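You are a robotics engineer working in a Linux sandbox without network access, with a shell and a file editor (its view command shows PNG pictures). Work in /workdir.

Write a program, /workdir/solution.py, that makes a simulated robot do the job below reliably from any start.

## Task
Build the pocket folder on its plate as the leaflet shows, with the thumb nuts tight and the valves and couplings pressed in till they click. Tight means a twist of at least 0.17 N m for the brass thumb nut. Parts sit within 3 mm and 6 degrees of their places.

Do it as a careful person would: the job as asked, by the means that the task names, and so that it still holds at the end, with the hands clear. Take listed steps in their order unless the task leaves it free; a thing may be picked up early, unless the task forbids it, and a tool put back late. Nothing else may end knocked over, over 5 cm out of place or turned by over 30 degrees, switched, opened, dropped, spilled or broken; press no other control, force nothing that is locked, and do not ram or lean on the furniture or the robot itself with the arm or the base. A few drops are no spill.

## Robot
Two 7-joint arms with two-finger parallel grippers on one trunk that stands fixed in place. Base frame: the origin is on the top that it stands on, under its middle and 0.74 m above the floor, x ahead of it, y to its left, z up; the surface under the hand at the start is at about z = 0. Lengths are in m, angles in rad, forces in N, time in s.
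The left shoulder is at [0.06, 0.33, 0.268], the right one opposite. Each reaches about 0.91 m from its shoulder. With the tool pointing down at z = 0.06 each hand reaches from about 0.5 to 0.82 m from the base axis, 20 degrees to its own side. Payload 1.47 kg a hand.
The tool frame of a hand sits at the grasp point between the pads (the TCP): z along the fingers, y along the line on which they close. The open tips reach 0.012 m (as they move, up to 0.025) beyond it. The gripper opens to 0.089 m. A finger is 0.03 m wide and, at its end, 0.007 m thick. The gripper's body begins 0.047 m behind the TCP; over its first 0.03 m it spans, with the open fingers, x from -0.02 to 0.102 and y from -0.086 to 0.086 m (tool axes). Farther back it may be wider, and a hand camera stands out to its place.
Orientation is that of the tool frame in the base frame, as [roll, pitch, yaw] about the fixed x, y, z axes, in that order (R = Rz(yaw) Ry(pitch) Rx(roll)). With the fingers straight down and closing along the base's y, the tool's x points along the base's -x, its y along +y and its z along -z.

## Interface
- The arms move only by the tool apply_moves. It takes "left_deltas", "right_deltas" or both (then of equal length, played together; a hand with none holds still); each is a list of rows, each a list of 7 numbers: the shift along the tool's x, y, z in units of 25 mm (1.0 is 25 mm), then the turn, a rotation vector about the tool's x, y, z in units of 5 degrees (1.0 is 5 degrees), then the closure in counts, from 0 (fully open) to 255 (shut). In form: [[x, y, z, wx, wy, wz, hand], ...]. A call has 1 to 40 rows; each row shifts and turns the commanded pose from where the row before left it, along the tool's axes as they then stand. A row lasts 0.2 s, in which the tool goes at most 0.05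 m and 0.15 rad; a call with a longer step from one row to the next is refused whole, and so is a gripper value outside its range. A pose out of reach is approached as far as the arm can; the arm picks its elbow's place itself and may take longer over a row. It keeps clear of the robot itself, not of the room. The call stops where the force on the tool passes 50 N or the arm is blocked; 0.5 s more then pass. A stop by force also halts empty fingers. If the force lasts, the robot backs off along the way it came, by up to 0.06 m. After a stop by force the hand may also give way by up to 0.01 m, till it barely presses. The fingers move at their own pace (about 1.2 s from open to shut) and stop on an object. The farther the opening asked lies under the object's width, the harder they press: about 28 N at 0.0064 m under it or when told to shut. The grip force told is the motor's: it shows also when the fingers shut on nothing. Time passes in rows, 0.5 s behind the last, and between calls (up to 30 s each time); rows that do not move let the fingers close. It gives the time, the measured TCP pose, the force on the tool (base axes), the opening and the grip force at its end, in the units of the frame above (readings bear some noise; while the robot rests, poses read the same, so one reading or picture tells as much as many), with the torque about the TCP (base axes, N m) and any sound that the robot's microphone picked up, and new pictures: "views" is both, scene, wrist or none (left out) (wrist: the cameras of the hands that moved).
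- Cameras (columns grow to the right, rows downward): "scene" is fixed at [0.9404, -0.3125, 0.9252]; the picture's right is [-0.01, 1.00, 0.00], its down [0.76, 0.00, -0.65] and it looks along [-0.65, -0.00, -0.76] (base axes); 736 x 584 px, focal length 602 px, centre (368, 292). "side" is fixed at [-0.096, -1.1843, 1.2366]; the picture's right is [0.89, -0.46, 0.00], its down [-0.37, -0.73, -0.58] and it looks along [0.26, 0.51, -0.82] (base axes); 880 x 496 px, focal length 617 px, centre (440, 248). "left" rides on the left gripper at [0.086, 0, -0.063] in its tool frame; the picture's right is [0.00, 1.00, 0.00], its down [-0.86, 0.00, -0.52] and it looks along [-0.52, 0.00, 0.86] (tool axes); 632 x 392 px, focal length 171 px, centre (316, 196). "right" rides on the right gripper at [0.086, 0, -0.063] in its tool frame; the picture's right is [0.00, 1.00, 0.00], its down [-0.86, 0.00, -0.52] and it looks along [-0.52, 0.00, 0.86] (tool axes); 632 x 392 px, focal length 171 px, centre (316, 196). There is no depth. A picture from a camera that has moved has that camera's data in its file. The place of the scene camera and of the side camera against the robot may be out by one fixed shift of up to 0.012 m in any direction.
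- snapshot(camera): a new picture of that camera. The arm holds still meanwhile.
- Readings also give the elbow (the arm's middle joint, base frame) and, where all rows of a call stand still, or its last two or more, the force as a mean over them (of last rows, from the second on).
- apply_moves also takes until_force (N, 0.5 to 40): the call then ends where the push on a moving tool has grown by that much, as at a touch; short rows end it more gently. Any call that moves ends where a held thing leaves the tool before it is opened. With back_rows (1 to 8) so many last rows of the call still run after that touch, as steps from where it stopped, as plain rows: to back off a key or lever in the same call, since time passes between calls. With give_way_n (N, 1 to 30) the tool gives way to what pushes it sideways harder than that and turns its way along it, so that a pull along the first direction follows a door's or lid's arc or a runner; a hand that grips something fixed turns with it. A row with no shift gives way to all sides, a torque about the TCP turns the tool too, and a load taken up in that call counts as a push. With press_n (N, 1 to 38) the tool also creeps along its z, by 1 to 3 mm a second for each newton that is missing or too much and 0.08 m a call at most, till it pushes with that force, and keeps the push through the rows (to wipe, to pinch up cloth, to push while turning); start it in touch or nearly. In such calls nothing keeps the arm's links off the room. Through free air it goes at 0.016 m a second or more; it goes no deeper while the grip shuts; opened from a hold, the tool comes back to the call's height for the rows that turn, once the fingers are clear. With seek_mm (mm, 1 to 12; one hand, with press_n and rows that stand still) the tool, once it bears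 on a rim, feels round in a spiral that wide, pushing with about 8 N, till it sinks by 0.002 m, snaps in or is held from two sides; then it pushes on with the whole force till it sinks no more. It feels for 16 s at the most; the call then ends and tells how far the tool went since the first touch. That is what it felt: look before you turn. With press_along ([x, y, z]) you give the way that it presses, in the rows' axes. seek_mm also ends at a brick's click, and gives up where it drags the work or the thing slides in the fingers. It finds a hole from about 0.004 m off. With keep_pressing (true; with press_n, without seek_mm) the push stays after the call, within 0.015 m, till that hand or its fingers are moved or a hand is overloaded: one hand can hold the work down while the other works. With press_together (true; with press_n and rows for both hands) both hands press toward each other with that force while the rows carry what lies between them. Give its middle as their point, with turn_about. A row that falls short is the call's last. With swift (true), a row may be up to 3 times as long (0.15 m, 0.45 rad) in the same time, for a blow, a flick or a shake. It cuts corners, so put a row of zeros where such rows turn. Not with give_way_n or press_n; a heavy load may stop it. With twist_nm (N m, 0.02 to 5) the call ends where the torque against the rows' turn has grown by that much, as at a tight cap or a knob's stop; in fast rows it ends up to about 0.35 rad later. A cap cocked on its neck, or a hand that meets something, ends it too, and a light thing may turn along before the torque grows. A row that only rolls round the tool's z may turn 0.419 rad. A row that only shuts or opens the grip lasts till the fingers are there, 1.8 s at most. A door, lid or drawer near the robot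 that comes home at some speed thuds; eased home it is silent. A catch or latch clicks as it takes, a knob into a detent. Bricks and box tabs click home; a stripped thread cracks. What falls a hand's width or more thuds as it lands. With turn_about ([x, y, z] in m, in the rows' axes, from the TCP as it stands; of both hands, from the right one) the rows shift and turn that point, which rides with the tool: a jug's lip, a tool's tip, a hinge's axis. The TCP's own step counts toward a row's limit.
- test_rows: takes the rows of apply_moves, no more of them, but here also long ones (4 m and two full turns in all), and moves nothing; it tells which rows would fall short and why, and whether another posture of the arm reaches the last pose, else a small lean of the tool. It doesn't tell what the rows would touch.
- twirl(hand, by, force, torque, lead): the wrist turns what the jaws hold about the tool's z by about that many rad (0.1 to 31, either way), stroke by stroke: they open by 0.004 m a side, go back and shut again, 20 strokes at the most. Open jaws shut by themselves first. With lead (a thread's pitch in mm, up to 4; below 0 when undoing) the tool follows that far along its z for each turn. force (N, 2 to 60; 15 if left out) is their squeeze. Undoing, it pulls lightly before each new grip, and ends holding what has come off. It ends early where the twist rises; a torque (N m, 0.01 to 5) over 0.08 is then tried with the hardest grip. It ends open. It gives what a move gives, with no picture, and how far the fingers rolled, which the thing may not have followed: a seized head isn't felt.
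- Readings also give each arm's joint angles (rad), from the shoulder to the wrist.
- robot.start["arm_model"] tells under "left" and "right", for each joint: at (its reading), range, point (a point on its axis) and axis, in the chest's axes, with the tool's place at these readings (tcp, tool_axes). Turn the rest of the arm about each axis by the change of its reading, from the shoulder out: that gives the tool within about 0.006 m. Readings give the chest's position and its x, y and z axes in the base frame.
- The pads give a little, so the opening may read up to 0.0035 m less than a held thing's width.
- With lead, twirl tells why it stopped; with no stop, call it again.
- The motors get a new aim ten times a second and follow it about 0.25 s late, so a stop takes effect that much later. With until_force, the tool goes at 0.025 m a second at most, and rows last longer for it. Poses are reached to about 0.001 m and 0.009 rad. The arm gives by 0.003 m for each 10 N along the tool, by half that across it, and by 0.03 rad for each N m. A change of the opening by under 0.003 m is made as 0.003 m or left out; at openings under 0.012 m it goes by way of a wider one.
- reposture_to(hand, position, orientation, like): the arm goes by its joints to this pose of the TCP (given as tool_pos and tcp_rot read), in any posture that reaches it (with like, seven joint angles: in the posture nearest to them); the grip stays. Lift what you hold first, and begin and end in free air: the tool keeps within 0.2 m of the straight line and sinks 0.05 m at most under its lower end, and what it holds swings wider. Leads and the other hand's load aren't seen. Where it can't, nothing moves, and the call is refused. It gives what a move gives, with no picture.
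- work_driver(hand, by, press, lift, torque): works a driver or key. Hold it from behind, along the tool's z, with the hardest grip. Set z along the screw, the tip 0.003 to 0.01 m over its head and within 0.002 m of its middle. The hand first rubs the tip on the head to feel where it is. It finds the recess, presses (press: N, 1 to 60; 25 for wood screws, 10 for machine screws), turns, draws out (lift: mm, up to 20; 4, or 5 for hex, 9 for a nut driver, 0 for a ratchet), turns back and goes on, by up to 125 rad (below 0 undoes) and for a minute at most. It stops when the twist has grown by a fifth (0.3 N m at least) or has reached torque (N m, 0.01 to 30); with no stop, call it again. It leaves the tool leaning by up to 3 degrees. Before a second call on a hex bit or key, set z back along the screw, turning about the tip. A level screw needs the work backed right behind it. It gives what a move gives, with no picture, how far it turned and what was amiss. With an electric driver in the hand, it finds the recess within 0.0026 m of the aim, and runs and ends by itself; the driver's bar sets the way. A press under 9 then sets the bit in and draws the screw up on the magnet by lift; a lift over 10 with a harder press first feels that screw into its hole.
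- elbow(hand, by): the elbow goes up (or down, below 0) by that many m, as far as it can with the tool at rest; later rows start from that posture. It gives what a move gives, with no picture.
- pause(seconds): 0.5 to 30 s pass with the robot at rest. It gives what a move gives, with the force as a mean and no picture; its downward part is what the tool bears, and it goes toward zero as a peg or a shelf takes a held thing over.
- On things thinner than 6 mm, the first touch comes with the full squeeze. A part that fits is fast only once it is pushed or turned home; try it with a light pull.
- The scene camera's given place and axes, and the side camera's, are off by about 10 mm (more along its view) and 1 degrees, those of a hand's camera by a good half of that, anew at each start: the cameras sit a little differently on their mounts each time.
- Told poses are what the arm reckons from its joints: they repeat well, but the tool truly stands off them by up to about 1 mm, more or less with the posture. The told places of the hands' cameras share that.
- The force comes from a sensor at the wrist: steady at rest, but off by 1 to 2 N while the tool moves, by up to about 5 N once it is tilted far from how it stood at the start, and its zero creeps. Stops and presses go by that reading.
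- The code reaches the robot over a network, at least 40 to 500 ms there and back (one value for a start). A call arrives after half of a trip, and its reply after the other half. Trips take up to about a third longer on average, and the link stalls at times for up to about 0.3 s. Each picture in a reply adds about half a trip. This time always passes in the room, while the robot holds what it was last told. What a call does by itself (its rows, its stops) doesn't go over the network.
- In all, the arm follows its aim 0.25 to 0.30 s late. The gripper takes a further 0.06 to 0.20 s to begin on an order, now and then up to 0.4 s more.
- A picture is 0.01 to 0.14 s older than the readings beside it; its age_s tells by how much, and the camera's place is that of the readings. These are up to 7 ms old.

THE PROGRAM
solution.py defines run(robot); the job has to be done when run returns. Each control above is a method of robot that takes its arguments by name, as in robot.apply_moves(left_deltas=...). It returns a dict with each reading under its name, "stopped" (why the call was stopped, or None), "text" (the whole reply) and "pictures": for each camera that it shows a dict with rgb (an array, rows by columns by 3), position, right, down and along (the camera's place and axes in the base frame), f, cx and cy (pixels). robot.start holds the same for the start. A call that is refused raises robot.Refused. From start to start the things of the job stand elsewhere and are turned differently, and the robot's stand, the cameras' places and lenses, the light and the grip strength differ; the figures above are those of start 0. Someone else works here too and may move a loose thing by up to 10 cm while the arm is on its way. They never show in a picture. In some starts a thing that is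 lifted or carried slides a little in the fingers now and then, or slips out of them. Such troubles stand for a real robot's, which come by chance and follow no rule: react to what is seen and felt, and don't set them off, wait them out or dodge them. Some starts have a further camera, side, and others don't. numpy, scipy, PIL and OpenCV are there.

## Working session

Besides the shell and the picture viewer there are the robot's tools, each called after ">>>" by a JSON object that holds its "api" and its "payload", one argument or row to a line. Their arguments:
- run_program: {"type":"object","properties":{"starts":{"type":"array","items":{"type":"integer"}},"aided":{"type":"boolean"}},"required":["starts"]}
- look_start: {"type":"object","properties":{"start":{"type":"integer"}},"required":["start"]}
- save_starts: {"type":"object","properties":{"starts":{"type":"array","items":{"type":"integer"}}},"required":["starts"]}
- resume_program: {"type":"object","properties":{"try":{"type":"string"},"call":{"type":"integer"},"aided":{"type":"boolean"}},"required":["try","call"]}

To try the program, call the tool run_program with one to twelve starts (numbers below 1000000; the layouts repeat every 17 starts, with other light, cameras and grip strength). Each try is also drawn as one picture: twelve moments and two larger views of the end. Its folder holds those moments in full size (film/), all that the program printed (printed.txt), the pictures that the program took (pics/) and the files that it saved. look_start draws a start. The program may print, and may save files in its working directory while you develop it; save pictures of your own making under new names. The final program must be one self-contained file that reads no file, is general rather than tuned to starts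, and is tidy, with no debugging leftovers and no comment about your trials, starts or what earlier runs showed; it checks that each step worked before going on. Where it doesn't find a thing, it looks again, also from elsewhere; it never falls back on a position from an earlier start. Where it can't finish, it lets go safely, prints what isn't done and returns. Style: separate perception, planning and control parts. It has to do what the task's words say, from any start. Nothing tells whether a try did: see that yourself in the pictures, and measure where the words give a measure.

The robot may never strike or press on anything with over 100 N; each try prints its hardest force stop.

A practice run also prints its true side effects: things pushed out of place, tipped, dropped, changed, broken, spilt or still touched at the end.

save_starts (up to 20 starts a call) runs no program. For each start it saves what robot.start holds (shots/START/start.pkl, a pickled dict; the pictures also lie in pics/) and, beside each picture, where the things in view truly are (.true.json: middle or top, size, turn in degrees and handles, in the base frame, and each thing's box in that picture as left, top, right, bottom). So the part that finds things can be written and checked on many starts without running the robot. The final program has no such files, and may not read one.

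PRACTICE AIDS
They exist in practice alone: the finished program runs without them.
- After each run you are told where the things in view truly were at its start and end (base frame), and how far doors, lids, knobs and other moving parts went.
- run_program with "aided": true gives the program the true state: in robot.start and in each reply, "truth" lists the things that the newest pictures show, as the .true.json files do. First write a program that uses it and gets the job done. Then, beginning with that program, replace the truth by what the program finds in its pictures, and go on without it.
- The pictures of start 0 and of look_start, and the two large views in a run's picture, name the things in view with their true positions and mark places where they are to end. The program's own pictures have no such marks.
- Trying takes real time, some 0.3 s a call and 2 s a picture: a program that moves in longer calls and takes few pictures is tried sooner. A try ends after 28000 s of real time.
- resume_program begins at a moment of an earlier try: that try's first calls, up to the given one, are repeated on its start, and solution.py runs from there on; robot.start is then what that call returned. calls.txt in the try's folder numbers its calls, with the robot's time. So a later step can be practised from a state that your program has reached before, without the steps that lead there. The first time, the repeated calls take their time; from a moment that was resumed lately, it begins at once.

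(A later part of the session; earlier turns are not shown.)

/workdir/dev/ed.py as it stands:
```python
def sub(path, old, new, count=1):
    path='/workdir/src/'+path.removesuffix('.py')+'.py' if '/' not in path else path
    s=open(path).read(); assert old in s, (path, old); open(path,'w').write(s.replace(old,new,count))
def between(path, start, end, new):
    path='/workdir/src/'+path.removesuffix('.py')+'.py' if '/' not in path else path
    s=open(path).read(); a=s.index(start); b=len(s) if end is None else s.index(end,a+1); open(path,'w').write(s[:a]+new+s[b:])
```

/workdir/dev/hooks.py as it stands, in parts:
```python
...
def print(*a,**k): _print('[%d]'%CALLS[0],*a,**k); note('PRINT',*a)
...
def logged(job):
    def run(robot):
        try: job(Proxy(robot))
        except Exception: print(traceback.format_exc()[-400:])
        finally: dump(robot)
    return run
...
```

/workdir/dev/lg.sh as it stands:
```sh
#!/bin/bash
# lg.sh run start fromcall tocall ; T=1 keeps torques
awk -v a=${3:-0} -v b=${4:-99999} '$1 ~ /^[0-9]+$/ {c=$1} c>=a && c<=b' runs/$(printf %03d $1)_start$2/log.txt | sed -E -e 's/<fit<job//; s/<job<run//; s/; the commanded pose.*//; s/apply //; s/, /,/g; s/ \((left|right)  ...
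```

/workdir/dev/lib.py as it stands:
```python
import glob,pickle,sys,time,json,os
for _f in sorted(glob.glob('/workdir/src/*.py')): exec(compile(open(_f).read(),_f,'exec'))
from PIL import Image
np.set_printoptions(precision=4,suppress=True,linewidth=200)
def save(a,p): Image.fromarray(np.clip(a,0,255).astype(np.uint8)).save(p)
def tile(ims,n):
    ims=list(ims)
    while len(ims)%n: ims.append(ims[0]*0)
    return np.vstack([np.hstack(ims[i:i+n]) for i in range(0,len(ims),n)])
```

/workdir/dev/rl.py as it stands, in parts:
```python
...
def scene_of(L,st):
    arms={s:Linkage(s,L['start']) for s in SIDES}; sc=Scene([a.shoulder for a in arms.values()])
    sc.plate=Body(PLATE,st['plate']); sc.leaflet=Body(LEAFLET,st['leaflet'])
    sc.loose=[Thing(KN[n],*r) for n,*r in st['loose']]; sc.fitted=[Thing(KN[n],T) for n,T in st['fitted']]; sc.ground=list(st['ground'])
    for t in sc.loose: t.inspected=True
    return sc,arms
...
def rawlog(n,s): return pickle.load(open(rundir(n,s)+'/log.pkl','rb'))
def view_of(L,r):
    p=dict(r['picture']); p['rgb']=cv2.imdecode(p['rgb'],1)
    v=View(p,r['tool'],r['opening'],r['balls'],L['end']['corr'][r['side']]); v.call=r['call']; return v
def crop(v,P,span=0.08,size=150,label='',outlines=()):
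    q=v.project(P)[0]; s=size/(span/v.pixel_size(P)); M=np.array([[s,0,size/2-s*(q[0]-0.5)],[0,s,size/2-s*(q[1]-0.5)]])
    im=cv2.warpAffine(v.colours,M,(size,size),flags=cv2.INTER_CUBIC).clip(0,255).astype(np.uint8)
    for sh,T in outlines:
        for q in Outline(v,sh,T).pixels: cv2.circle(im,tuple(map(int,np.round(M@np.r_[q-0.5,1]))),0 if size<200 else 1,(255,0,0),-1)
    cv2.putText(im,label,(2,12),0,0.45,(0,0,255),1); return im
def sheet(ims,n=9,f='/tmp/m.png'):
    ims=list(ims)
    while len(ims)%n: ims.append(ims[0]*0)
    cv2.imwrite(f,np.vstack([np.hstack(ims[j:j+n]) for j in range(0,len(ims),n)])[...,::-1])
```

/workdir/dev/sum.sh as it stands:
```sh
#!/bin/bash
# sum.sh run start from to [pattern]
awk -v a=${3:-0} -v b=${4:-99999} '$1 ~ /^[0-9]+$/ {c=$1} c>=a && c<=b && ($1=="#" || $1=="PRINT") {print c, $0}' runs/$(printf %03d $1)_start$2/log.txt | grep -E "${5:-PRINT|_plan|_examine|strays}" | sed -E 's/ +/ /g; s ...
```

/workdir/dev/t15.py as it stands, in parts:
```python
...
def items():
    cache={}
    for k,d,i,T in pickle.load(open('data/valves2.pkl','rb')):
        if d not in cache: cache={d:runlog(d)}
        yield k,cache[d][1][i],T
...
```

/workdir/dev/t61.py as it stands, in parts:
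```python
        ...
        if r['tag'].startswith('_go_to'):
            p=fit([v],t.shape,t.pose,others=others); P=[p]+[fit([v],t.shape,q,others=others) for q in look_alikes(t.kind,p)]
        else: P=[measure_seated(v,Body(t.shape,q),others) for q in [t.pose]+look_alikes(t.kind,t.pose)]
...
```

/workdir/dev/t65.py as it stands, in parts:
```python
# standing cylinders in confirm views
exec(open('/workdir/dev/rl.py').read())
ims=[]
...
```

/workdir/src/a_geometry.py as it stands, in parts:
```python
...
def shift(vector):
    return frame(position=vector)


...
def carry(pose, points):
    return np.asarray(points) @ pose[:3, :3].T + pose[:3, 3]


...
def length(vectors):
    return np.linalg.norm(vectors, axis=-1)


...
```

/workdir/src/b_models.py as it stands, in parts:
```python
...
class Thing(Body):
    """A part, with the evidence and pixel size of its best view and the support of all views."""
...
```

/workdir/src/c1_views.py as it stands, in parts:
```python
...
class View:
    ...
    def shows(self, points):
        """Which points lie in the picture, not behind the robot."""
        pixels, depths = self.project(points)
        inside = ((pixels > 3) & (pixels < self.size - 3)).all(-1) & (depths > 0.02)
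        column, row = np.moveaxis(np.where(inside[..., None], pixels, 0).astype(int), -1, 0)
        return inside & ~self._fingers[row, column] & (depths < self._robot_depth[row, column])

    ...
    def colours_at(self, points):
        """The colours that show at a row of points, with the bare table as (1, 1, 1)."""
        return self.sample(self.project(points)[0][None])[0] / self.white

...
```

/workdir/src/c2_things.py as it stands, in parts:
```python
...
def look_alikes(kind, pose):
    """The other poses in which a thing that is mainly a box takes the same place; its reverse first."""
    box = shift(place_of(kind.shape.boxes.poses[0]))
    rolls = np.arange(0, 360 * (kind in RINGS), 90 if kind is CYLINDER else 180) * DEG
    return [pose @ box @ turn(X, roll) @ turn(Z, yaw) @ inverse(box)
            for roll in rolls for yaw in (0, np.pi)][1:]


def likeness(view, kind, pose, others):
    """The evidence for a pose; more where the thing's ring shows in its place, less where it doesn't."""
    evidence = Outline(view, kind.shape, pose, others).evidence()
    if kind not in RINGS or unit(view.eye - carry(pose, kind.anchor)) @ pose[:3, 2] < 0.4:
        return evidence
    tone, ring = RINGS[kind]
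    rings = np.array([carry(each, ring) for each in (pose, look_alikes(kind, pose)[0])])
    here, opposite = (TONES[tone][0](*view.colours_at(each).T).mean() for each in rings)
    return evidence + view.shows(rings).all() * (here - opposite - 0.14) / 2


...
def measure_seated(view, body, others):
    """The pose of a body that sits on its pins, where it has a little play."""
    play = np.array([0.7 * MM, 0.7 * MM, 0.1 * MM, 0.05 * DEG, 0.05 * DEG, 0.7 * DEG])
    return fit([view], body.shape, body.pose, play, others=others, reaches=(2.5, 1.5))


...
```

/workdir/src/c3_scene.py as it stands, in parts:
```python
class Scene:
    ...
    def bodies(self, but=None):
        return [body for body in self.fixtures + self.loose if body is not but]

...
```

```bash
cd /workdir; cat > dev/t66.py <<'E'
exec(open('/workdir/dev/rl.py').read())
ims=[]; 
for tag in '44_133:346 40_104:238 41_114:376 41_111:425 44_129:386 41_112:318 41_112:240 40_103:300 40_103:257 44_129:406 41_111:439 41_118:341 42_126:257 40_107:268 41_110:345 41_118:285'.split():
    n,s,c=map(int,tag.replace(':','_').split('_')); L=rawlog(n,s); r=[r for r in L['views'] if r['call']==c][0]
    sc,_=scene_of(L,r['state']); tip=carry(r['tool'],(0,0,0.045)); v=view_of(L,r)
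    if r['tag'].startswith('_go_to'): t=min(sc.loose,key=lambda t:length(t.middle-tip)); p=fit([v],t.shape,t.pose)
    else: t=Thing(CYLINDER,L['end']['fitted'][len(sc.fitted)][1]); p=measure_seated(v,t,sc.bodies())
    R=[carry(q,RINGS[CYLINDER][1]) for q in (p,look_alikes(CYLINDER,p)[0],p@shift((-0.016,0,0)))]
    a=[TONES['brass'][0](*v.colours_at(x).T).mean() for x in R]
    ims.append(crop(v,carry(p,(0.025,0,0.03)),0.1,165,'%d %.2f %.2f %.2f'%(v.shows(np.array(R)).all(),*a),[(t.shape,p)]))
sheet(ims,8)
E
OMP_NUM_THREADS=1 python dev/t66.py
```

```text
(no output)
```

View /tmp/m.png

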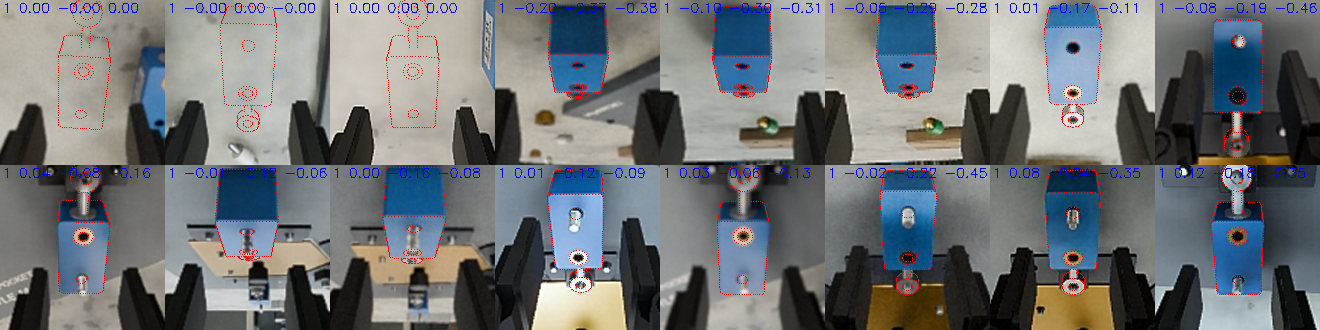

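```bash
cd /workdir; cat > /tmp/e.py <<'E'
exec(open('/workdir/dev/ed.py').read())
sub('c2_things','(here - opposite - 0.14) / 2','1.5 * np.clip(here - opposite - 0.06, -0.1, 0.1)')
E
python /tmp/e.py; sed -i 's/for q in look_alikes(t.kind,p)\]/for q in look_alikes(t.kind,p) if Body(t.shape,q).floor>-6*MM]/' dev/t61.py; OMP_NUM_THREADS=1 timeout 570 python dev/t61.py '04[0124]*' > /tmp/o.txt; python - <<'E'
import re,numpy as np
A={}
for l in open('/tmp/o.txt'):
    w=l.split()
    for x in w[1:]:
        m=re.match(r'([a-z*]+)(\d+):(.*)',x); A.setdefault(m[1],[]).append((float(m[3]),w[0][1:3]+'_'+w[0][9:]+':'+m[2]))
for k,v in A.items():
    v.sort(); print(k,len(v),np.median([a for a,_ in v]),*['%s %.2f'%(b,a) for a,b in v if a<0.03][:40 if '*' not in k else 14])
E
cp -r src bak/src15; cat > solution.py <<'E'
exec(open('/workdir/dev/hooks.py').read())
run=logged(run)
E
```

```text
gc 172 0.22 44_135:350 -0.60 44_135:595 -0.37 42_122:540 -0.32 42_122:480 -0.24 44_133:346 -0.14 40_104:238 -0.13 41_114:376 -0.09
vc 135 0.12 42_123:351 -0.43 44_129:406 -0.06 40_103:300 -0.01
gm 34 0.19 42_125:1906 -0.15
vm 28 0.18 42_125:1919 -0.18
gc* 65 -0.33 42_120:231 -0.55 44_133:506 -0.52 44_136:413 -0.52 44_136:428 -0.52 44_133:555 -0.50 44_131:604 -0.46 44_131:590 -0.45 44_131:529 -0.44 44_131:574 -0.44 44_135:506 -0.44 44_136:532 -0.44 44_131:620 -0.41 44_131:636 -0.41 44_131:649 -0.41
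gm* 6 0.09 42_120:1159 -0.00 44_134:1282 0.01 44_132:1355 0.02
```

>>> {"api": "run_program", "payload": {
  "starts": [137,138,139,140,141,142,143,144,145,146,147,148]
}}

```text
start 137: the program ran to its end; ended at 2026 s after 1091 calls; force stops 0; side effects: none; picture: runs/045_start137/film.png
truly, at the start (base frame, m): pocket template middle [0.371, -0.018, 0.013], turned 40.0 degrees; long folding bar middle [0.197, -0.022, 0.014], turned 137.0 degrees; air cylinder middle [0.183, -0.839, 0.015], turned 16.0 degrees; short folding bar middle [0.165, 0.079, 0.014], turned -20.0 degrees; air cylinder middle [0.353, -0.802, 0.015], turned 101.0 degrees; short folding bar middle [0.109, -0.221, 0.014], turned -40.0 degrees; air cylinder middle [0.143, -0.464, 0.015], turned 81.0 degrees; long folding bar middle [0.441, 0.239, 0.014], turned -95.0 degrees; air cylinder middle [0.539, -0.723, 0.015], turned 77.0 degrees; air manifold middle [0.319, 0.148, 0.011], turned 39.0 degrees; brass thumb nut middle [0.518, -0.478, 0.007], turned 23.0 degrees; throttle valve middle [0.145, -0.616, 0.007], turned -56.0 degrees; brass thumb nut middle [0.233, -0.53, 0.007], turned -47.0 degrees; throttle valve middle [0.328, -0.588, 0.007], turned 69.0 degrees; brass thumb nut middle [0.215, -0.638, 0.007], turned 49.0 degrees; throttle valve middle [0.548, -0.609, 0.007], turned -46.0 degrees
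truly, at the end (base frame, m): pocket template middle [0.344, -0.301, 0.027], turned -90.0 degrees; long folding bar middle [0.358, -0.219, 0.028], turned 3.0 degrees; air cylinder middle [0.239, -0.355, 0.029], turned 116.0 degrees; short folding bar middle [0.274, -0.262, 0.028], turned 63.0 degrees; air cylinder middle [0.356, -0.181, 0.029], turned 2.0 degrees; short folding bar middle [0.274, -0.338, 0.028], turned 116.0 degrees; air cylinder middle [0.356, -0.42, 0.029], turned 177.0 degrees; long folding bar middle [0.358, -0.381, 0.028], turned 177.0 degrees; air cylinder middle [0.24, -0.244, 0.029], turned 63.0 degrees; air manifold middle [0.449, -0.3, 0.025], turned -90.0 degrees; brass thumb nut middle [0.212, -0.369, 0.051], turned 22.0 degrees; throttle valve middle [0.356, -0.183, 0.051], turned -42.0 degrees; brass thumb nut middle [0.354, -0.45, 0.051], turned -60.0 degrees; throttle valve middle [0.241, -0.354, 0.051], turned 34.0 degrees; brass thumb nut middle [0.212, -0.231, 0.051], turned -13.0 degrees; throttle valve middle [0.356, -0.417, 0.051], turned 13.0 degrees
[112] long bar: the long bar slipped out of the fingers
[333] thumb nut: it doesn't lie where it was seen
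[554] thumb nut: the thumb nut slipped out of the fingers
[1078] The folder is built.
[1078] fitted 20, clock 2026 cpu 135 real 2179 views 108

start 138: the program ran to its end; ended at 2207 s after 1222 calls; force stops 0; side effects: none; picture: runs/045_start138/film.png
truly, at the start (base frame, m): pocket template middle [0.642, 0.349, 0.013], turned -8.0 degrees; long folding bar middle [0.487, 0.434, 0.014], turned -86.0 degrees; air cylinder middle [0.179, 0.319, 0.015], turned 140.0 degrees; short folding bar middle [0.585, 0.479, 0.014], turned -152.0 degrees; air cylinder middle [0.154, 0.078, 0.015], turned 43.0 degrees; short folding bar middle [0.239, 0.469, 0.014], turned 40.0 degrees; air cylinder middle [-0.169, 0.029, 0.015], turned -132.0 degrees; long folding bar middle [0.316, 0.587, 0.014], turned -119.0 degrees; air cylinder middle [0.002, 0.167, 0.015], turned -125.0 degrees; air manifold middle [0.524, 0.614, 0.011], turned -38.0 degrees; brass thumb nut middle [0.051, -0.067, 0.007], turned -167.0 degrees; throttle valve middle [0.147, -0.002, 0.007], turned -68.0 degrees; brass thumb nut middle [0.117, -0.034, 0.007], turned -145.0 degrees; throttle valve middle [-0.037, -0.105, 0.007], turned -128.0 degrees; brass thumb nut middle [0.098, 0.251, 0.007], turned -43.0 degrees; throttle valve middle [0.207, 0.006, 0.007], turned -25.0 degrees
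truly, at the end (base frame, m): pocket template middle [0.385, 0.18, 0.027], turned -135.0 degrees; long folding bar middle [0.452, 0.228, 0.028], turned -42.0 degrees; air cylinder middle [0.309, 0.089, 0.029], turned 132.0 degrees; short folding bar middle [0.361, 0.257, 0.028], turned 19.0 degrees; air cylinder middle [0.478, 0.257, 0.029], turned -42.0 degrees; short folding bar middle [0.309, 0.203, 0.028], turned 72.0 degrees; air cylinder middle [0.272, 0.216, 0.029], turned 71.0 degrees; long folding bar middle [0.338, 0.114, 0.028], turned 132.0 degrees; air cylinder middle [0.35, 0.294, 0.029], turned 17.0 degrees; air manifold middle [0.458, 0.106, 0.025], turned -135.0 degrees; brass thumb nut middle [0.243, 0.225, 0.051], turned -161.0 degrees; throttle valve middle [0.476, 0.255, 0.051], turned -58.0 degrees; brass thumb nut middle [0.34, 0.323, 0.051], turned -99.0 degrees; throttle valve middle [0.312, 0.09, 0.051], turned -8.0 degrees; brass thumb nut middle [0.286, 0.068, 0.051], turned -121.0 degrees; throttle valve middle [0.275, 0.215, 0.051], turned -45.0 degrees
[626] thumb nut: the left hand fell short of its goal
[638] thumb nut: the left hand fell short of its goal
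[650] thumb nut: the left hand fell short of its goal
[664] thumb nut: the left hand fell short of its goal
[1145] green coupling: it has been laid down and must be looked at anew
[1215] The folder is built.
[1215] fitted 20, clock 2207 cpu 228 real 2407 views 106

start 139: the program ran to its end; ended at 2217 s after 1098 calls; force stops 0; side effects: none; picture: runs/045_start139/film.png
truly, at the start (base frame, m): pocket template middle [0.564, 0.542, 0.013], turned 70.0 degrees; long folding bar middle [0.029, 0.591, 0.014], turned -89.0 degrees; air cylinder middle [0.207, -0.118, 0.015], turned -65.0 degrees; short folding bar middle [0.225, 0.597, 0.014], turned -107.0 degrees; air cylinder middle [0.253, -0.289, 0.015], turned -13.0 degrees; short folding bar middle [0.003, 0.432, 0.014], turned -132.0 degrees; air cylinder middle [0.403, -0.308, 0.015], turned 141.0 degrees; long folding bar middle [0.384, 0.512, 0.014], turned -20.0 degrees; air cylinder middle [0.568, -0.088, 0.015], turned 95.0 degrees; air manifold middle [0.328, 0.692, 0.011], turned -161.0 degrees; brass thumb nut middle [0.196, -0.236, 0.007], turned 167.0 degrees; throttle valve middle [0.354, -0.213, 0.007], turned -57.0 degrees; brass thumb nut middle [0.183, -0.041, 0.007], turned -113.0 degrees; throttle valve middle [0.439, -0.015, 0.007], turned -6.0 degrees; brass thumb nut middle [0.086, 0.028, 0.007], turned 16.0 degrees; throttle valve middle [0.297, -0.204, 0.007], turned 145.0 degrees
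truly, at the end (base frame, m): pocket template middle [0.344, 0.2, 0.027], turned -90.0 degrees; long folding bar middle [0.358, 0.119, 0.028], turned 177.0 degrees; air cylinder middle [0.356, 0.319, 0.029], turned 3.0 degrees; short folding bar middle [0.274, 0.238, 0.028], turned 63.0 degrees; air cylinder middle [0.356, 0.08, 0.029], turned 177.0 degrees; short folding bar middle [0.274, 0.162, 0.028], turned 116.0 degrees; air cylinder middle [0.239, 0.256, 0.029], turned 63.0 degrees; long folding bar middle [0.358, 0.281, 0.028], turned 3.0 degrees; air cylinder middle [0.239, 0.145, 0.029], turned 116.0 degrees; air manifold middle [0.448, 0.2, 0.025], turned -90.0 degrees; brass thumb nut middle [0.212, 0.131, 0.051], turned 9.0 degrees; throttle valve middle [0.357, 0.317, 0.051], turned -87.0 degrees; brass thumb nut middle [0.212, 0.269, 0.051], turned 95.0 degrees; throttle valve middle [0.356, 0.083, 0.052], turned 34.0 degrees; brass thumb nut middle [0.354, 0.05, 0.051], turned 135.0 degrees; throttle valve middle [0.242, 0.255, 0.052], turned -18.0 degrees
[569] thumb nut: it doesn't lie where it was seen
[1003] green coupling: the green coupling slipped out of the fingers
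[1092] The folder is built.
[1092] fitted 20, clock 2217 cpu 139 real 2306 views 102

start 140: the program ran to its end; ended at 2067 s after 1100 calls; force stops 0; side effects: none; picture: runs/045_start140/film.png
truly, at the start (base frame, m): pocket template middle [0.448, 0.593, 0.013], turned -159.0 degrees; long folding bar middle [0.094, 0.476, 0.014], turned -98.0 degrees; air cylinder middle [0.215, -0.061, 0.015], turned 91.0 degrees; short folding bar middle [0.099, 0.652, 0.014], turned -27.0 degrees; air cylinder middle [0.501, 0.212, 0.015], turned -94.0 degrees; short folding bar middle [0.312, 0.802, 0.014], turned -173.0 degrees; air cylinder middle [0.278, 0.089, 0.015], turned 120.0 degrees; long folding bar middle [0.214, 0.71, 0.014], turned -95.0 degrees; air cylinder middle [0.474, -0.178, 0.015], turned -170.0 degrees; air manifold middle [0.472, 0.791, 0.011], turned -99.0 degrees; brass thumb nut middle [0.088, -0.115, 0.007], turned 16.0 degrees; throttle valve middle [0.609, 0.031, 0.007], turned -74.0 degrees; brass thumb nut middle [0.131, 0.166, 0.007], turned -114.0 degrees; throttle valve middle [0.518, 0.159, 0.007], turned -167.0 degrees; brass thumb nut middle [0.176, -0.229, 0.007], turned 152.0 degrees; throttle valve middle [0.155, 0.024, 0.007], turned -110.0 degrees
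truly, at the end (base frame, m): pocket template middle [0.344, 0.3, 0.027], turned -90.0 degrees; long folding bar middle [0.358, 0.219, 0.028], turned 177.0 degrees; air cylinder middle [0.356, 0.419, 0.029], turned 3.0 degrees; short folding bar middle [0.274, 0.262, 0.028], turned 117.0 degrees; air cylinder middle [0.24, 0.245, 0.029], turned 117.0 degrees; short folding bar middle [0.274, 0.338, 0.028], turned 63.0 degrees; air cylinder middle [0.355, 0.181, 0.029], turned 177.0 degrees; long folding bar middle [0.357, 0.381, 0.028], turned 3.0 degrees; air cylinder middle [0.239, 0.355, 0.029], turned 64.0 degrees; air manifold middle [0.449, 0.3, 0.025], turned -90.0 degrees; brass thumb nut middle [0.212, 0.231, 0.051], turned 121.0 degrees; throttle valve middle [0.241, 0.246, 0.051], turned -63.0 degrees; brass thumb nut middle [0.354, 0.45, 0.051], turned -174.0 degrees; throttle valve middle [0.356, 0.184, 0.051], turned 50.0 degrees; brass thumb nut middle [0.354, 0.15, 0.051], turned -91.0 degrees; throttle valve middle [0.241, 0.354, 0.051], turned -35.0 degrees
[1008] green coupling: it lies otherwise than it seemed
[1079] The folder is built.
[1079] fitted 20, clock 2067 cpu 132 real 2185 views 101

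start 141: the program ran to its end; ended at 1310 s after 671 calls; force stops 1, the hardest at 50 N; side effects: none; picture: runs/045_start141/film.png
truly, at the start (base frame, m): pocket template middle [0.439, 0.035, 0.013], turned 27.0 degrees; long folding bar middle [0.091, -0.041, 0.014], turned 102.0 degrees; air cylinder middle [0.133, -0.67, 0.015], turned 22.0 degrees; short folding bar middle [0.264, 0.02, 0.014], turned 105.0 degrees; air cylinder middle [0.322, -0.57, 0.015], turned -120.0 degrees; short folding bar middle [0.103, 0.078, 0.014], turned -23.0 degrees; air cylinder middle [0.323, -0.716, 0.015], turned 162.0 degrees; long folding bar middle [0.267, 0.095, 0.014], turned 172.0 degrees; air cylinder middle [0.228, -0.85, 0.015], turned 92.0 degrees; air manifold middle [0.376, 0.204, 0.011], turned -178.0 degrees; brass thumb nut middle [0.086, -0.418, 0.007], turned -32.0 degrees; throttle valve middle [0.526, -0.586, 0.007], turned 172.0 degrees; brass thumb nut middle [0.119, -0.54, 0.007], turned -118.0 degrees; throttle valve middle [0.246, -0.781, 0.007], turned 165.0 degrees; brass thumb nut middle [0.149, -0.468, 0.007], turned -161.0 degrees; throttle valve middle [0.41, -0.505, 0.007], turned -117.0 degrees
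truly, at the end (base frame, m): pocket template middle [0.345, -0.3, 0.027], turned -90.0 degrees; long folding bar middle [0.358, -0.381, 0.028], turned 177.0 degrees; air cylinder middle [0.357, -0.42, 0.029], turned 177.0 degrees; short folding bar middle [0.274, -0.262, 0.028], turned 63.0 degrees; air cylinder middle [0.24, -0.355, 0.029], turned 117.0 degrees; short folding bar middle [0.274, -0.337, 0.028], turned 116.0 degrees; air cylinder middle [0.24, -0.244, 0.029], turned 64.0 degrees; long folding bar middle [0.357, -0.22, 0.028], turned 3.0 degrees; air cylinder middle [0.356, -0.181, 0.029], turned 2.0 degrees; air manifold middle [0.376, 0.204, 0.011], turned -178.0 degrees; brass thumb nut middle [0.086, -0.418, 0.007], turned -32.0 degrees; throttle valve middle [0.526, -0.586, 0.007], turned 172.0 degrees; brass thumb nut middle [0.354, -0.15, 0.057], turned 176.0 degrees; throttle valve middle [0.246, -0.781, 0.007], turned 165.0 degrees; brass thumb nut middle [0.149, -0.468, 0.007], turned -161.0 degrees; throttle valve middle [0.41, -0.505, 0.007], turned -117.0 degrees
[155] long bar: it doesn't lie where it was seen
[392] thumb nut: it doesn't show in its place
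[409] thumb nut: the thumb nut slipped out of the fingers
[429] thumb nut: the thumb nut slipped out of the fingers
[449] thumb nut: the thumb nut slipped out of the fingers
[469] thumb nut: the thumb nut slipped out of the fingers
[490] thumb nut: the thumb nut slipped out of the fingers
[510] thumb nut: the thumb nut slipped out of the fingers
[530] thumb nut: the thumb nut slipped out of the fingers
[550] thumb nut: the thumb nut slipped out of the fingers
[570] thumb nut: the thumb nut slipped out of the fingers
[590] thumb nut: the thumb nut slipped out of the fingers
[610] thumb nut: the thumb nut slipped out of the fingers
[630] thumb nut: the thumb nut slipped out of the fingers
[650] thumb nut: the thumb nut slipped out of the fingers
[662] Stopped: a thumb nut could not be fitted.
[664] Not done: thumb nut 1, thumb nut 2, thumb nut 3, thumb nut 4, valve 1, valve 2, valve 3, valve 4, the manifold, the red coupling, the green coupling.
[664] fitted 9, clock 1310 cpu 150 real 1356 views 137

start 142: the program ran to its end; ended at 2371 s after 1086 calls; force stops 0; side effects: none; picture: runs/045_start142/film.png
truly, at the start (base frame, m): pocket template middle [0.359, 0.603, 0.013], turned 155.0 degrees; long folding bar middle [0.096, 0.576, 0.014], turned -76.0 degrees; air cylinder middle [0.308, 0.025, 0.015], turned -128.0 degrees; short folding bar middle [0.206, 0.592, 0.014], turned 160.0 degrees; air cylinder middle [0.04, -0.157, 0.015], turned 66.0 degrees; short folding bar middle [0.125, 0.781, 0.014], turned 0.0 degrees; air cylinder middle [0.29, -0.204, 0.015], turned -69.0 degrees; long folding bar middle [0.181, 0.685, 0.014], turned 157.0 degrees; air cylinder middle [0.544, -0.181, 0.015], turned -122.0 degrees;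 air manifold middle [0.315, 0.819, 0.011], turned -147.0 degrees; brass thumb nut middle [0.24, -0.105, 0.007], turned 140.0 degrees; throttle valve middle [0.52, 0.274, 0.007], turned -171.0 degrees; brass thumb nut middle [0.124, 0.015, 0.007], turned -6.0 degrees; throttle valve middle [0.57, -0.017, 0.007], turned 153.0 degrees; brass thumb nut middle [0.346, -0.084, 0.007], turned -76.0 degrees; throttle valve middle [0.511, 0.035, 0.007], turned -27.0 degrees
truly, at the end (base frame, m): pocket template middle [0.345, 0.3, 0.027], turned -90.0 degrees; long folding bar middle [0.358, 0.219, 0.028], turned 177.0 degrees; air cylinder middle [0.356, 0.419, 0.029], turned 3.0 degrees; short folding bar middle [0.274, 0.262, 0.028], turned 117.0 degrees; air cylinder middle [0.24, 0.245, 0.029], turned 117.0 degrees; short folding bar middle [0.274, 0.338, 0.028], turned 63.0 degrees; air cylinder middle [0.24, 0.355, 0.029], turned 64.0 degrees; long folding bar middle [0.358, 0.381, 0.028], turned 3.0 degrees; air cylinder middle [0.356, 0.181, 0.029], turned 177.0 degrees; air manifold middle [0.449, 0.3, 0.025], turned -90.0 degrees; brass thumb nut middle [0.354, 0.45, 0.051], turned 170.0 degrees; throttle valve middle [0.243, 0.246, 0.051], turned -44.0 degrees; brass thumb nut middle [0.354, 0.15, 0.051], turned -48.0 degrees; throttle valve middle [0.243, 0.353, 0.051], turned -34.0 degrees; brass thumb nut middle [0.212, 0.369, 0.051], turned -139.0 degrees; throttle valve middle [0.356, 0.417, 0.051], turned -18.0 degrees
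[1074] The folder is built.
[1074] fitted 20, clock 2371 cpu 133 real 2438 views 100

start 143: the program ran to its end; ended at 3443 s after 1876 calls; force stops 0; side effects: none; picture: runs/045_start143/film.png
truly, at the start (base frame, m): pocket template middle [0.432, 0.645, 0.013], turned -171.0 degrees; long folding bar middle [0.19, 0.769, 0.014], turned 160.0 degrees; air cylinder middle [0.29, -0.037, 0.015], turned 106.0 degrees; short folding bar middle [0.34, 0.808, 0.014], turned -31.0 degrees; air cylinder middle [0.153, -0.207, 0.015], turned -100.0 degrees; short folding bar middle [0.292, 0.705, 0.014], turned 147.0 degrees; air cylinder middle [0.332, -0.106, 0.015], turned -102.0 degrees; long folding bar middle [0.103, 0.537, 0.014], turned -66.0 degrees; air cylinder middle [0.434, -0.142, 0.015], turned 172.0 degrees; air manifold middle [0.29, 0.589, 0.011], turned 93.0 degrees; brass thumb nut middle [0.136, 0.182, 0.007], turned -65.0 degrees; throttle valve middle [0.075, 0.072, 0.007], turned 96.0 degrees; brass thumb nut middle [0.207, -0.149, 0.007], turned 56.0 degrees; throttle valve middle [0.314, 0.051, 0.007], turned 142.0 degrees; brass thumb nut middle [0.145, -0.093, 0.007], turned 89.0 degrees; throttle valve middle [0.045, 0.2, 0.007], turned 176.0 degrees
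truly, at the end (base frame, m): pocket template middle [0.344, 0.3, 0.027], turned -90.0 degrees; long folding bar middle [0.358, 0.381, 0.028], turned 3.0 degrees; air cylinder middle [0.356, 0.419, 0.029], turned 3.0 degrees; short folding bar middle [0.274, 0.261, 0.028], turned 117.0 degrees; air cylinder middle [0.357, 0.18, 0.029], turned 177.0 degrees; short folding bar middle [0.273, 0.339, 0.028], turned 64.0 degrees; air cylinder middle [0.239, 0.356, 0.029], turned 64.0 degrees; long folding bar middle [0.358, 0.219, 0.028], turned 177.0 degrees; air cylinder middle [0.239, 0.245, 0.029], turned 116.0 degrees; air manifold middle [0.449, 0.3, 0.025], turned -90.0 degrees; brass thumb nut middle [0.354, 0.45, 0.051], turned -130.0 degrees; throttle valve middle [0.241, 0.246, 0.051], turned -46.0 degrees; brass thumb nut middle [0.212, 0.231, 0.051], turned 134.0 degrees; throttle valve middle [0.241, 0.355, 0.051], turned -53.0 degrees; brass thumb nut middle [0.212, 0.369, 0.051], turned -9.0 degrees; throttle valve middle [0.356, 0.417, 0.051], turned -36.0 degrees
[117] no view: the left arm found no way
[117] no view: the left arm found no way
[117] no view: the left arm found no way
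[303] cylinder: the cylinder slipped out of the fingers
[334] cylinder: it has been laid down and must be looked at anew
[408] cylinder: the cylinder slipped out of the fingers
[431] cylinder: the cylinder slipped out of the fingers
[493] cylinder: the cylinder slipped out of the fingers
[515] cylinder: the cylinder slipped out of the fingers
[549] cylinder: it has been laid down and must be looked at anew
[579] cylinder: it has been laid down and must be looked at anew
[910] thumb nut: the thumb nut slipped out of the fingers
[1283] valve: it is held the wrong way round
[1293] it has been laid down and must be looked at anew
[1374] valve: it has been laid down and must be looked at anew
[1585] valve: it doesn't lie where it was seen
[1810] green coupling: it has been laid down and must be looked at anew
[1854] The folder is built.
[1854] fitted 20, clock 3443 cpu 592 real 3682 views 295

start 144: the program ran to its end; ended at 3080 s after 1712 calls; force stops 0; side effects: none; picture: runs/045_start144/film.png
truly, at the start (base frame, m): pocket template middle [0.471, 0.521, 0.013], turned -178.0 degrees; long folding bar middle [0.267, 0.514, 0.014], turned 0.0 degrees; air cylinder middle [0.074, 0.118, 0.015], turned 114.0 degrees; short folding bar middle [0.068, 0.46, 0.014], turned -89.0 degrees; air cylinder middle [0.257, -0.164, 0.015], turned -139.0 degrees; short folding bar middle [0.068, 0.538, 0.014], turned -70.0 degrees; air cylinder middle [0.308, -0.063, 0.015], turned -179.0 degrees; long folding bar middle [0.223, 0.599, 0.014], turned 137.0 degrees; air cylinder middle [0.512, -0.281, 0.015], turned 98.0 degrees; air manifold middle [0.423, 0.66, 0.011], turned -38.0 degrees; brass thumb nut middle [0.155, 0.292, 0.007],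 turned -157.0 degrees; throttle valve middle [0.374, -0.209, 0.007], turned 131.0 degrees; brass thumb nut middle [0.61, -0.128, 0.007], turned -31.0 degrees; throttle valve middle [0.099, -0.153, 0.007], turned 82.0 degrees; brass thumb nut middle [0.303, -0.252, 0.007], turned 173.0 degrees; throttle valve middle [0.504, 0.12, 0.007], turned -79.0 degrees
truly, at the end (base frame, m): pocket template middle [0.345, 0.2, 0.027], turned -90.0 degrees; long folding bar middle [0.359, 0.119, 0.028], turned 177.0 degrees; air cylinder middle [0.24, 0.255, 0.029], turned 64.0 degrees; short folding bar middle [0.275, 0.162, 0.028], turned 116.0 degrees; air cylinder middle [0.356, 0.08, 0.029], turned 177.0 degrees; short folding bar middle [0.274, 0.238, 0.028], turned 64.0 degrees; air cylinder middle [0.356, 0.319, 0.029], turned 3.0 degrees; long folding bar middle [0.358, 0.281, 0.028], turned 3.0 degrees; air cylinder middle [0.24, 0.144, 0.029], turned 117.0 degrees; air manifold middle [0.449, 0.2, 0.025], turned -90.0 degrees; brass thumb nut middle [0.354, 0.05, 0.051], turned 120.0 degrees; throttle valve middle [0.356, 0.317, 0.051], turned -95.0 degrees; brass thumb nut middle [0.212, 0.269, 0.051], turned 86.0 degrees; throttle valve middle [0.242, 0.253, 0.051], turned -26.0 degrees; brass thumb nut middle [0.354, 0.35, 0.051], turned -67.0 degrees; throttle valve middle [0.357, 0.083, 0.051], turned 35.0 degrees
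[432] thumb nut: it doesn't go into its place
[559] thumb nut: the fingers shut to 16.8 mm, not 23.5 mm
[854] no view: the left arm found no way
[920] no view: the left arm found no way
[1012] thumb nut: the right hand fell short of its goal
[1029] thumb nut: the right hand fell short of its goal
[1043] thumb nut: the left hand fell short of its goal
[1584] The folder is built.
[1584] fitted 20, clock 3080 cpu 419 real 3201 views 161

start 145: the program ran to its end; ended at 2529 s after 1299 calls; force stops 0; side effects: none; picture: runs/045_start145/film.png
truly, at the start (base frame, m): pocket template middle [0.386, 0.405, 0.013], turned -171.0 degrees; long folding bar middle [0.232, 0.389, 0.014], turned 68.0 degrees; air cylinder middle [0.118, 0.035, 0.015], turned 32.0 degrees; short folding bar middle [0.528, 0.566, 0.014], turned -76.0 degrees; air cylinder middle [0.32, -0.203, 0.015], turned -174.0 degrees; short folding bar middle [0.131, 0.23, 0.014], turned 124.0 degrees; air cylinder middle [0.095, -0.133, 0.015], turned 20.0 degrees; long folding bar middle [0.047, 0.515, 0.014], turned -24.0 degrees; air cylinder middle [0.346, -0.293, 0.015], turned 109.0 degrees; air manifold middle [0.333, 0.581, 0.011], turned -11.0 degrees; brass thumb nut middle [0.545, -0.087, 0.007], turned -18.0 degrees; throttle valve middle [0.26, -0.228, 0.007], turned 69.0 degrees; brass thumb nut middle [0.29, -0.391, 0.007], turned -87.0 degrees; throttle valve middle [0.365, -0.476, 0.007], turned -76.0 degrees; brass thumb nut middle [0.177, -0.126, 0.007], turned 94.0 degrees; throttle valve middle [0.512, -0.336, 0.007], turned -33.0 degrees
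truly, at the end (base frame, m): pocket template middle [0.345, 0.1, 0.027], turned -90.0 degrees; long folding bar middle [0.358, 0.019, 0.028], turned 177.0 degrees; air cylinder middle [0.357, -0.019, 0.029], turned 177.0 degrees; short folding bar middle [0.274, 0.138, 0.028], turned 63.0 degrees; air cylinder middle [0.24, 0.156, 0.029], turned 64.0 degrees; short folding bar middle [0.274, 0.062, 0.028], turned 116.0 degrees; air cylinder middle [0.357, 0.219, 0.029], turned 3.0 degrees; long folding bar middle [0.358, 0.18, 0.028], turned 3.0 degrees; air cylinder middle [0.239, 0.044, 0.029], turned 116.0 degrees; air manifold middle [0.449, 0.1, 0.025], turned -90.0 degrees; brass thumb nut middle [0.354, 0.25, 0.051], turned 11.0 degrees; throttle valve middle [0.242, 0.045, 0.051], turned 16.0 degrees; brass thumb nut middle [0.212, 0.031, 0.051], turned 87.0 degrees; throttle valve middle [0.357, 0.216, 0.051], turned -114.0 degrees; brass thumb nut middle [0.212, 0.169, 0.051], turned -174.0 degrees; throttle valve middle [0.242, 0.155, 0.052], turned -15.0 degrees
[155] long bar: the long bar slipped out of the fingers
[871] valve: the valve slipped out of the fingers
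[1042] valve: it lies otherwise than it seemed
[1055] valve: it lies otherwise than it seemed
[1291] The folder is built.
[1291] fitted 20, clock 2528 cpu 220 real 2648 views 148

start 146: the program ran to its end; ended at 2539 s after 1130 calls; force stops 0; side effects: none; picture: runs/045_start146/film.png
truly, at the start (base frame, m): pocket template middle [0.466, 0.436, 0.013], turned 157.0 degrees; long folding bar middle [0.263, 0.385, 0.014], turned -53.0 degrees; air cylinder middle [0.354, -0.361, 0.015], turned -177.0 degrees; short folding bar middle [0.339, 0.599, 0.014], turned 114.0 degrees; air cylinder middle [0.054, -0.12, 0.015], turned -132.0 degrees; short folding bar middle [0.027, 0.142, 0.014], turned -23.0 degrees; air cylinder middle [0.105, -0.202, 0.015], turned 76.0 degrees; long folding bar middle [0.125, 0.462, 0.014], turned -143.0 degrees; air cylinder middle [0.228, -0.264, 0.015], turned -153.0 degrees; air manifold middle [0.24, 0.573, 0.011], turned 121.0 degrees; brass thumb nut middle [0.47, -0.036, 0.007], turned -164.0 degrees; throttle valve middle [0.474, -0.16, 0.007], turned 40.0 degrees; brass thumb nut middle [0.238, -0.129, 0.007], turned 3.0 degrees; throttle valve middle [0.375, -0.096, 0.007], turned -178.0 degrees; brass thumb nut middle [0.471, -0.091, 0.007], turned 174.0 degrees; throttle valve middle [0.175, -0.41, 0.007], turned -66.0 degrees
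truly, at the end (base frame, m): pocket template middle [0.294, 0.1, 0.027], turned -90.0 degrees; long folding bar middle [0.308, 0.181, 0.028], turned 3.0 degrees; air cylinder middle [0.306, 0.22, 0.029], turned 3.0 degrees; short folding bar middle [0.224, 0.061, 0.028], turned 117.0 degrees; air cylinder middle [0.19, 0.155, 0.029], turned 64.0 degrees; short folding bar middle [0.224, 0.139, 0.028], turned 64.0 degrees; air cylinder middle [0.305, -0.02, 0.029], turned 177.0 degrees; long folding bar middle [0.308, 0.019, 0.028], turned 177.0 degrees; air cylinder middle [0.19, 0.044, 0.029], turned 116.0 degrees; air manifold middle [0.398, 0.1, 0.025], turned -90.0 degrees; brass thumb nut middle [0.304, -0.05, 0.051], turned 165.0 degrees; throttle valve middle [0.191, 0.044, 0.051], turned -47.0 degrees; brass thumb nut middle [0.162, 0.169, 0.051], turned -52.0 degrees; throttle valve middle [0.305, -0.018, 0.051], turned 37.0 degrees; brass thumb nut middle [0.162, 0.031, 0.051], turned -168.0 degrees; throttle valve middle [0.192, 0.154, 0.052], turned -36.0 degrees
[887] valve: the left hand met something on its way
[907] valve: the left hand met something on its way
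[1125] The folder is built.
[1125] fitted 20, clock 2538 cpu 170 real 2630 views 100

start 147: the program ran to its end; ended at 2160 s after 1120 calls; force stops 0; side effects: none; picture: runs/045_start147/film.png
truly, at the start (base frame, m): pocket template middle [0.462, 0.461, 0.013], turned 3.0 degrees; long folding bar middle [0.18, 0.505, 0.014], turned 96.0 degrees; air cylinder middle [0.117, 0.217, 0.015], turned 87.0 degrees; short folding bar middle [0.267, 0.564, 0.014], turned 134.0 degrees; air cylinder middle [0.097, -0.158, 0.015], turned 72.0 degrees; short folding bar middle [0.148, 0.384, 0.014], turned -67.0 degrees; air cylinder middle [0.489, -0.221, 0.015], turned 77.0 degrees; long folding bar middle [0.356, 0.471, 0.014], turned 83.0 degrees; air cylinder middle [0.076, 0.085, 0.015], turned -175.0 degrees; air manifold middle [0.18, 0.7, 0.011], turned -36.0 degrees; brass thumb nut middle [0.362, 0.001, 0.007], turned -14.0 degrees; throttle valve middle [0.136, -0.068, 0.007], turned -150.0 degrees; brass thumb nut middle [0.28, -0.035, 0.007], turned -170.0 degrees; throttle valve middle [0.191, -0.189, 0.007], turned 71.0 degrees; brass thumb nut middle [0.366, -0.143, 0.007], turned -86.0 degrees; throttle valve middle [0.517, 0.163, 0.007], turned -16.0 degrees
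truly, at the end (base frame, m): pocket template middle [0.344, 0.2, 0.027], turned -90.0 degrees; long folding bar middle [0.359, 0.12, 0.028], turned 177.0 degrees; air cylinder middle [0.356, 0.081, 0.029], turned 177.0 degrees; short folding bar middle [0.274, 0.237, 0.028], turned 64.0 degrees; air cylinder middle [0.24, 0.144, 0.029], turned 117.0 degrees; short folding bar middle [0.274, 0.162, 0.028], turned 117.0 degrees; air cylinder middle [0.357, 0.32, 0.029], turned 3.0 degrees; long folding bar middle [0.358, 0.281, 0.028], turned 3.0 degrees; air cylinder middle [0.239, 0.255, 0.029], turned 64.0 degrees; air manifold middle [0.449, 0.2, 0.025], turned -90.0 degrees; brass thumb nut middle [0.354, 0.05, 0.051], turned 29.0 degrees; throttle valve middle [0.242, 0.254, 0.052], turned -72.0 degrees; brass thumb nut middle [0.354, 0.35, 0.051], turned -107.0 degrees; throttle valve middle [0.357, 0.317, 0.051], turned -84.0 degrees; brass thumb nut middle [0.212, 0.269, 0.051], turned 154.0 degrees; throttle valve middle [0.242, 0.145, 0.051], turned -7.0 degrees
[1057] green coupling: it lies otherwise than it seemed
[1114] The folder is built.
[1114] fitted 20, clock 2159 cpu 170 real 2320 views 107

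start 148: the program ran to its end; ended at 2141 s after 1069 calls; force stops 0; side effects: none; picture: runs/045_start148/film.png
truly, at the start (base frame, m): pocket template middle [0.435, 0.56, 0.013], turned -38.0 degrees; long folding bar middle [0.018, 0.512, 0.014], turned -80.0 degrees; air cylinder middle [0.327, -0.171, 0.015], turned -8.0 degrees; short folding bar middle [0.246, 0.696, 0.014], turned 145.0 degrees; air cylinder middle [0.096, 0.0, 0.015], turned 9.0 degrees; short folding bar middle [0.119, 0.491, 0.014], turned 173.0 degrees; air cylinder middle [0.285, -0.065, 0.015], turned 86.0 degrees; long folding bar middle [0.529, 0.782, 0.014], turned 143.0 degrees; air cylinder middle [0.246, -0.181, 0.015], turned 40.0 degrees; air manifold middle [0.311, 0.815, 0.011], turned 65.0 degrees; brass thumb nut middle [0.397, -0.114, 0.007], turned 96.0 degrees; throttle valve middle [0.517, 0.058, 0.007], turned 57.0 degrees; brass thumb nut middle [0.106, 0.24, 0.007], turned 129.0 degrees; throttle valve middle [0.467, -0.125, 0.007], turned -38.0 degrees; brass thumb nut middle [0.176, -0.012, 0.007], turned -116.0 degrees; throttle valve middle [0.208, 0.03, 0.007], turned -143.0 degrees
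truly, at the end (base frame, m): pocket template middle [0.345, 0.301, 0.027], turned -90.0 degrees; long folding bar middle [0.358, 0.219, 0.028], turned 177.0 degrees; air cylinder middle [0.24, 0.246, 0.029], turned 116.0 degrees; short folding bar middle [0.273, 0.339, 0.028], turned 63.0 degrees; air cylinder middle [0.356, 0.181, 0.029], turned 176.0 degrees; short folding bar middle [0.274, 0.262, 0.028], turned 117.0 degrees; air cylinder middle [0.356, 0.42, 0.029], turned 3.0 degrees; long folding bar middle [0.358, 0.382, 0.028], turned 3.0 degrees; air cylinder middle [0.239, 0.356, 0.029], turned 63.0 degrees; air manifold middle [0.448, 0.3, 0.025], turned -90.0 degrees; brass thumb nut middle [0.212, 0.231, 0.051], turned -121.0 degrees; throttle valve middle [0.356, 0.183, 0.051], turned 30.0 degrees; brass thumb nut middle [0.354, 0.15, 0.051], turned 149.0 degrees; throttle valve middle [0.356, 0.418, 0.051], turned -86.0 degrees; brass thumb nut middle [0.354, 0.45, 0.051], turned -34.0 degrees; throttle valve middle [0.241, 0.354, 0.051], turned 19.0 degrees
[306] cylinder: the left hand met something on its way
[316] cylinder: the left hand met something on its way
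[1054] The folder is built.
[1054] fitted 20, clock 2141 cpu 153 real 2272 views 107
```

```bash
cd /workdir; W=150 dev/sum.sh 45 141 375 412 "PRINT|_plan|_examine|confirm|seated|stands|_lower|in_hand"; cat > /tmp/a.py <<'E'
exec(open('/workdir/dev/rl.py').read())
ims=[]
L=rawlog(45,141)
for r in L['views']:
    if 385<r['call']<402:
        v=view_of(L,r); T=r['state']['plate']@CYLINDER_SEATS[0]@NUT_SEAT@shift((0,0,0.006))
        ims+=[crop(v,carry(T,(0,0,0.007)),0.07,200,'%d'%r['call'],[(NUT.shape,T)])]
sheet(ims,6)
E
OMP_NUM_THREADS=1 python /tmp/a.py; W=150 dev/lg.sh 45 144 405 432 | grep -v repos | cut -c1-150
```

```text
381 measure_in_hand ev .89 (was .89) moved [-.2 -.1 -.2 -. .4 .]
383 _lower height 11.6 off [.1 .5 11.6 -.2 -.1 .]
386 _lower height 5.5 off [-3.3 -1.9 5.5 .1 -.4 .]
389 measure_seated ev .34 [-.9 -.4 . -. . -.]
389 measure_seated ev .71 [.3 -1.2 -. . -. .]
389 measure_seated ev .19 [.4 -.4 -. . . .]
389 measure_seated ev .34 [.9 .4 . . -. -.]
389 stands_at thumb nut False
392 measure_seated ev .17 [.1 .1 -. -. . .]
392 measure_seated ev .15 [.4 -.1 -. -. . .]
392 measure_seated ev .16 [.3 -.1 -. -. . .]
392 measure_seated ev .17 [-.1 -.1 -. . -. .]
392 stands_at thumb nut False
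392 PRINT thumb nut: it doesn't show in its place
401 _examine guess [.358 -.15 .057] ev .00 -> ev .91 [.354 -.149 .057] down [.02 -. -1.] floor 49.9 cpu 1.8
401 _plan thumb nut right c0.7 tilt0 op12 at [.354 -.149 .057]
405 confirm True ev .88 sup 228 [.3542 -.1497 .0569]
409 PRINT thumb nut: the thumb nut slipped out of the fingers
407 786s r reach<arrive<_go_to [ 620.4 -144.8 87.9] F [0.2,0.7,0.3] w 0.0344
408 snap right _go_to<_take<fit view 63
 # confirm True ev 0.54 sup 122 [ 0.6139 -0.1346 0.007 ]
409 788s r reach<_take<fit [ 623.3 -151.2 87.9] F [-0.1,0.6,0.2] w 0.0344
410 792s r reach<_take<fit [ 616.1 -138.1 29.6] F [0.4,0.3,0.5] w 0.0344
411 794s r set_opening<shut_on<squeeze [ 616.2 -138.1 29.8] F [0.5,0.4,0.7] w 0.0239
412 796s r reach<_take<fit [ 623.9 -151.7 88.1] F [0.2,0.6,-0.3] w 0.0239
413 797s r lift<_take<fit [ 623.8 -151.2 114.9] F [-0.2,0.2,-0.2] w 0.0239
417 803s r reach<arrive<_bring [216.8 266.3 118.5] F [0.3,0.8,-0.2] w 0.0231
418 snap right _line_up<fit view 64
 # measure_in_hand ev 0.88 (was 0.39) moved [-2.3 -0. -3.3 -0. 3. 0. ]
419 804s r reach<_line_up [217.7 266. 86. ] F [0.4,0.5,-0.3] w 0.0231
420 806s r touch<_lower<_find_pins [218.2 266.7 85.6] F [0.2,0.4,0.3] w 0.0231 stopped in row 3: touch
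 # _lower height 15.6 off [ 1. 0.5 15.6 -0.1 0.2 0.1]
421 807s r _install<fit<run [217.6 266. 88.2] F [0.3,0.5,-0.2] w 0.0231
422 808s r reach<fit [217.7 265.6 101.1] F [0.0,0.4,-0.5] w 0.0231
423 snap right _line_up<fit view 65
 # measure_in_hand ev 0.88 (was 0.85) moved [-0.2 0. -0.4 -0. 0.1 0. ]
424 810s r reach<_line_up [217.6 266. 85.6] F [0.1,0.9,0.3] w 0.0231
425 811s r touch<_lower<_find_pins [217.7 266.1 85.6] F [0.2,0.4,0.7] w 0.0231 stopped in row 3: touch
 # _lower height 16.0 off [ 0.2 0.3 16. -0.2 0.1 0.1]
426 812s r _install<fit<run [217.6 266.1 88.4] F [0.2,0.5,-0.2] w 0.0231
427 814s r reach<fit [217.5 265.5 100.4] F [0.5,0.6,0.0] w 0.0231
428 snap right _line_up<fit view 66
 # measure_in_hand ev 0.86 (was 0.82) moved [ 0.1 -0.1 0.5 -0. 0.2 0. ]
429 815s r reach<_line_up [217.5 265.4 85.5] F [0.1,0.5,-0.2] w 0.0231
430 816s r touch<_lower<_find_pins [217.7 266.1 85.4] F [0.1,0.2,0.8] w 0.0231 stopped in row 3: touch
 # _lower height 15.3 off [ 0.3 0.5 15.3 0.1 0. 0.1]
431 818s r _install<fit<run [217.8 266.2 88.2] F [-0.1,0.3,-0.1] w 0.0231
432 819s r reach<fit [217.5 265.6 100.7] F [0.1,0.8,-0.2] w 0.0231
PRINT thumb nut: it doesn't go into its place
```

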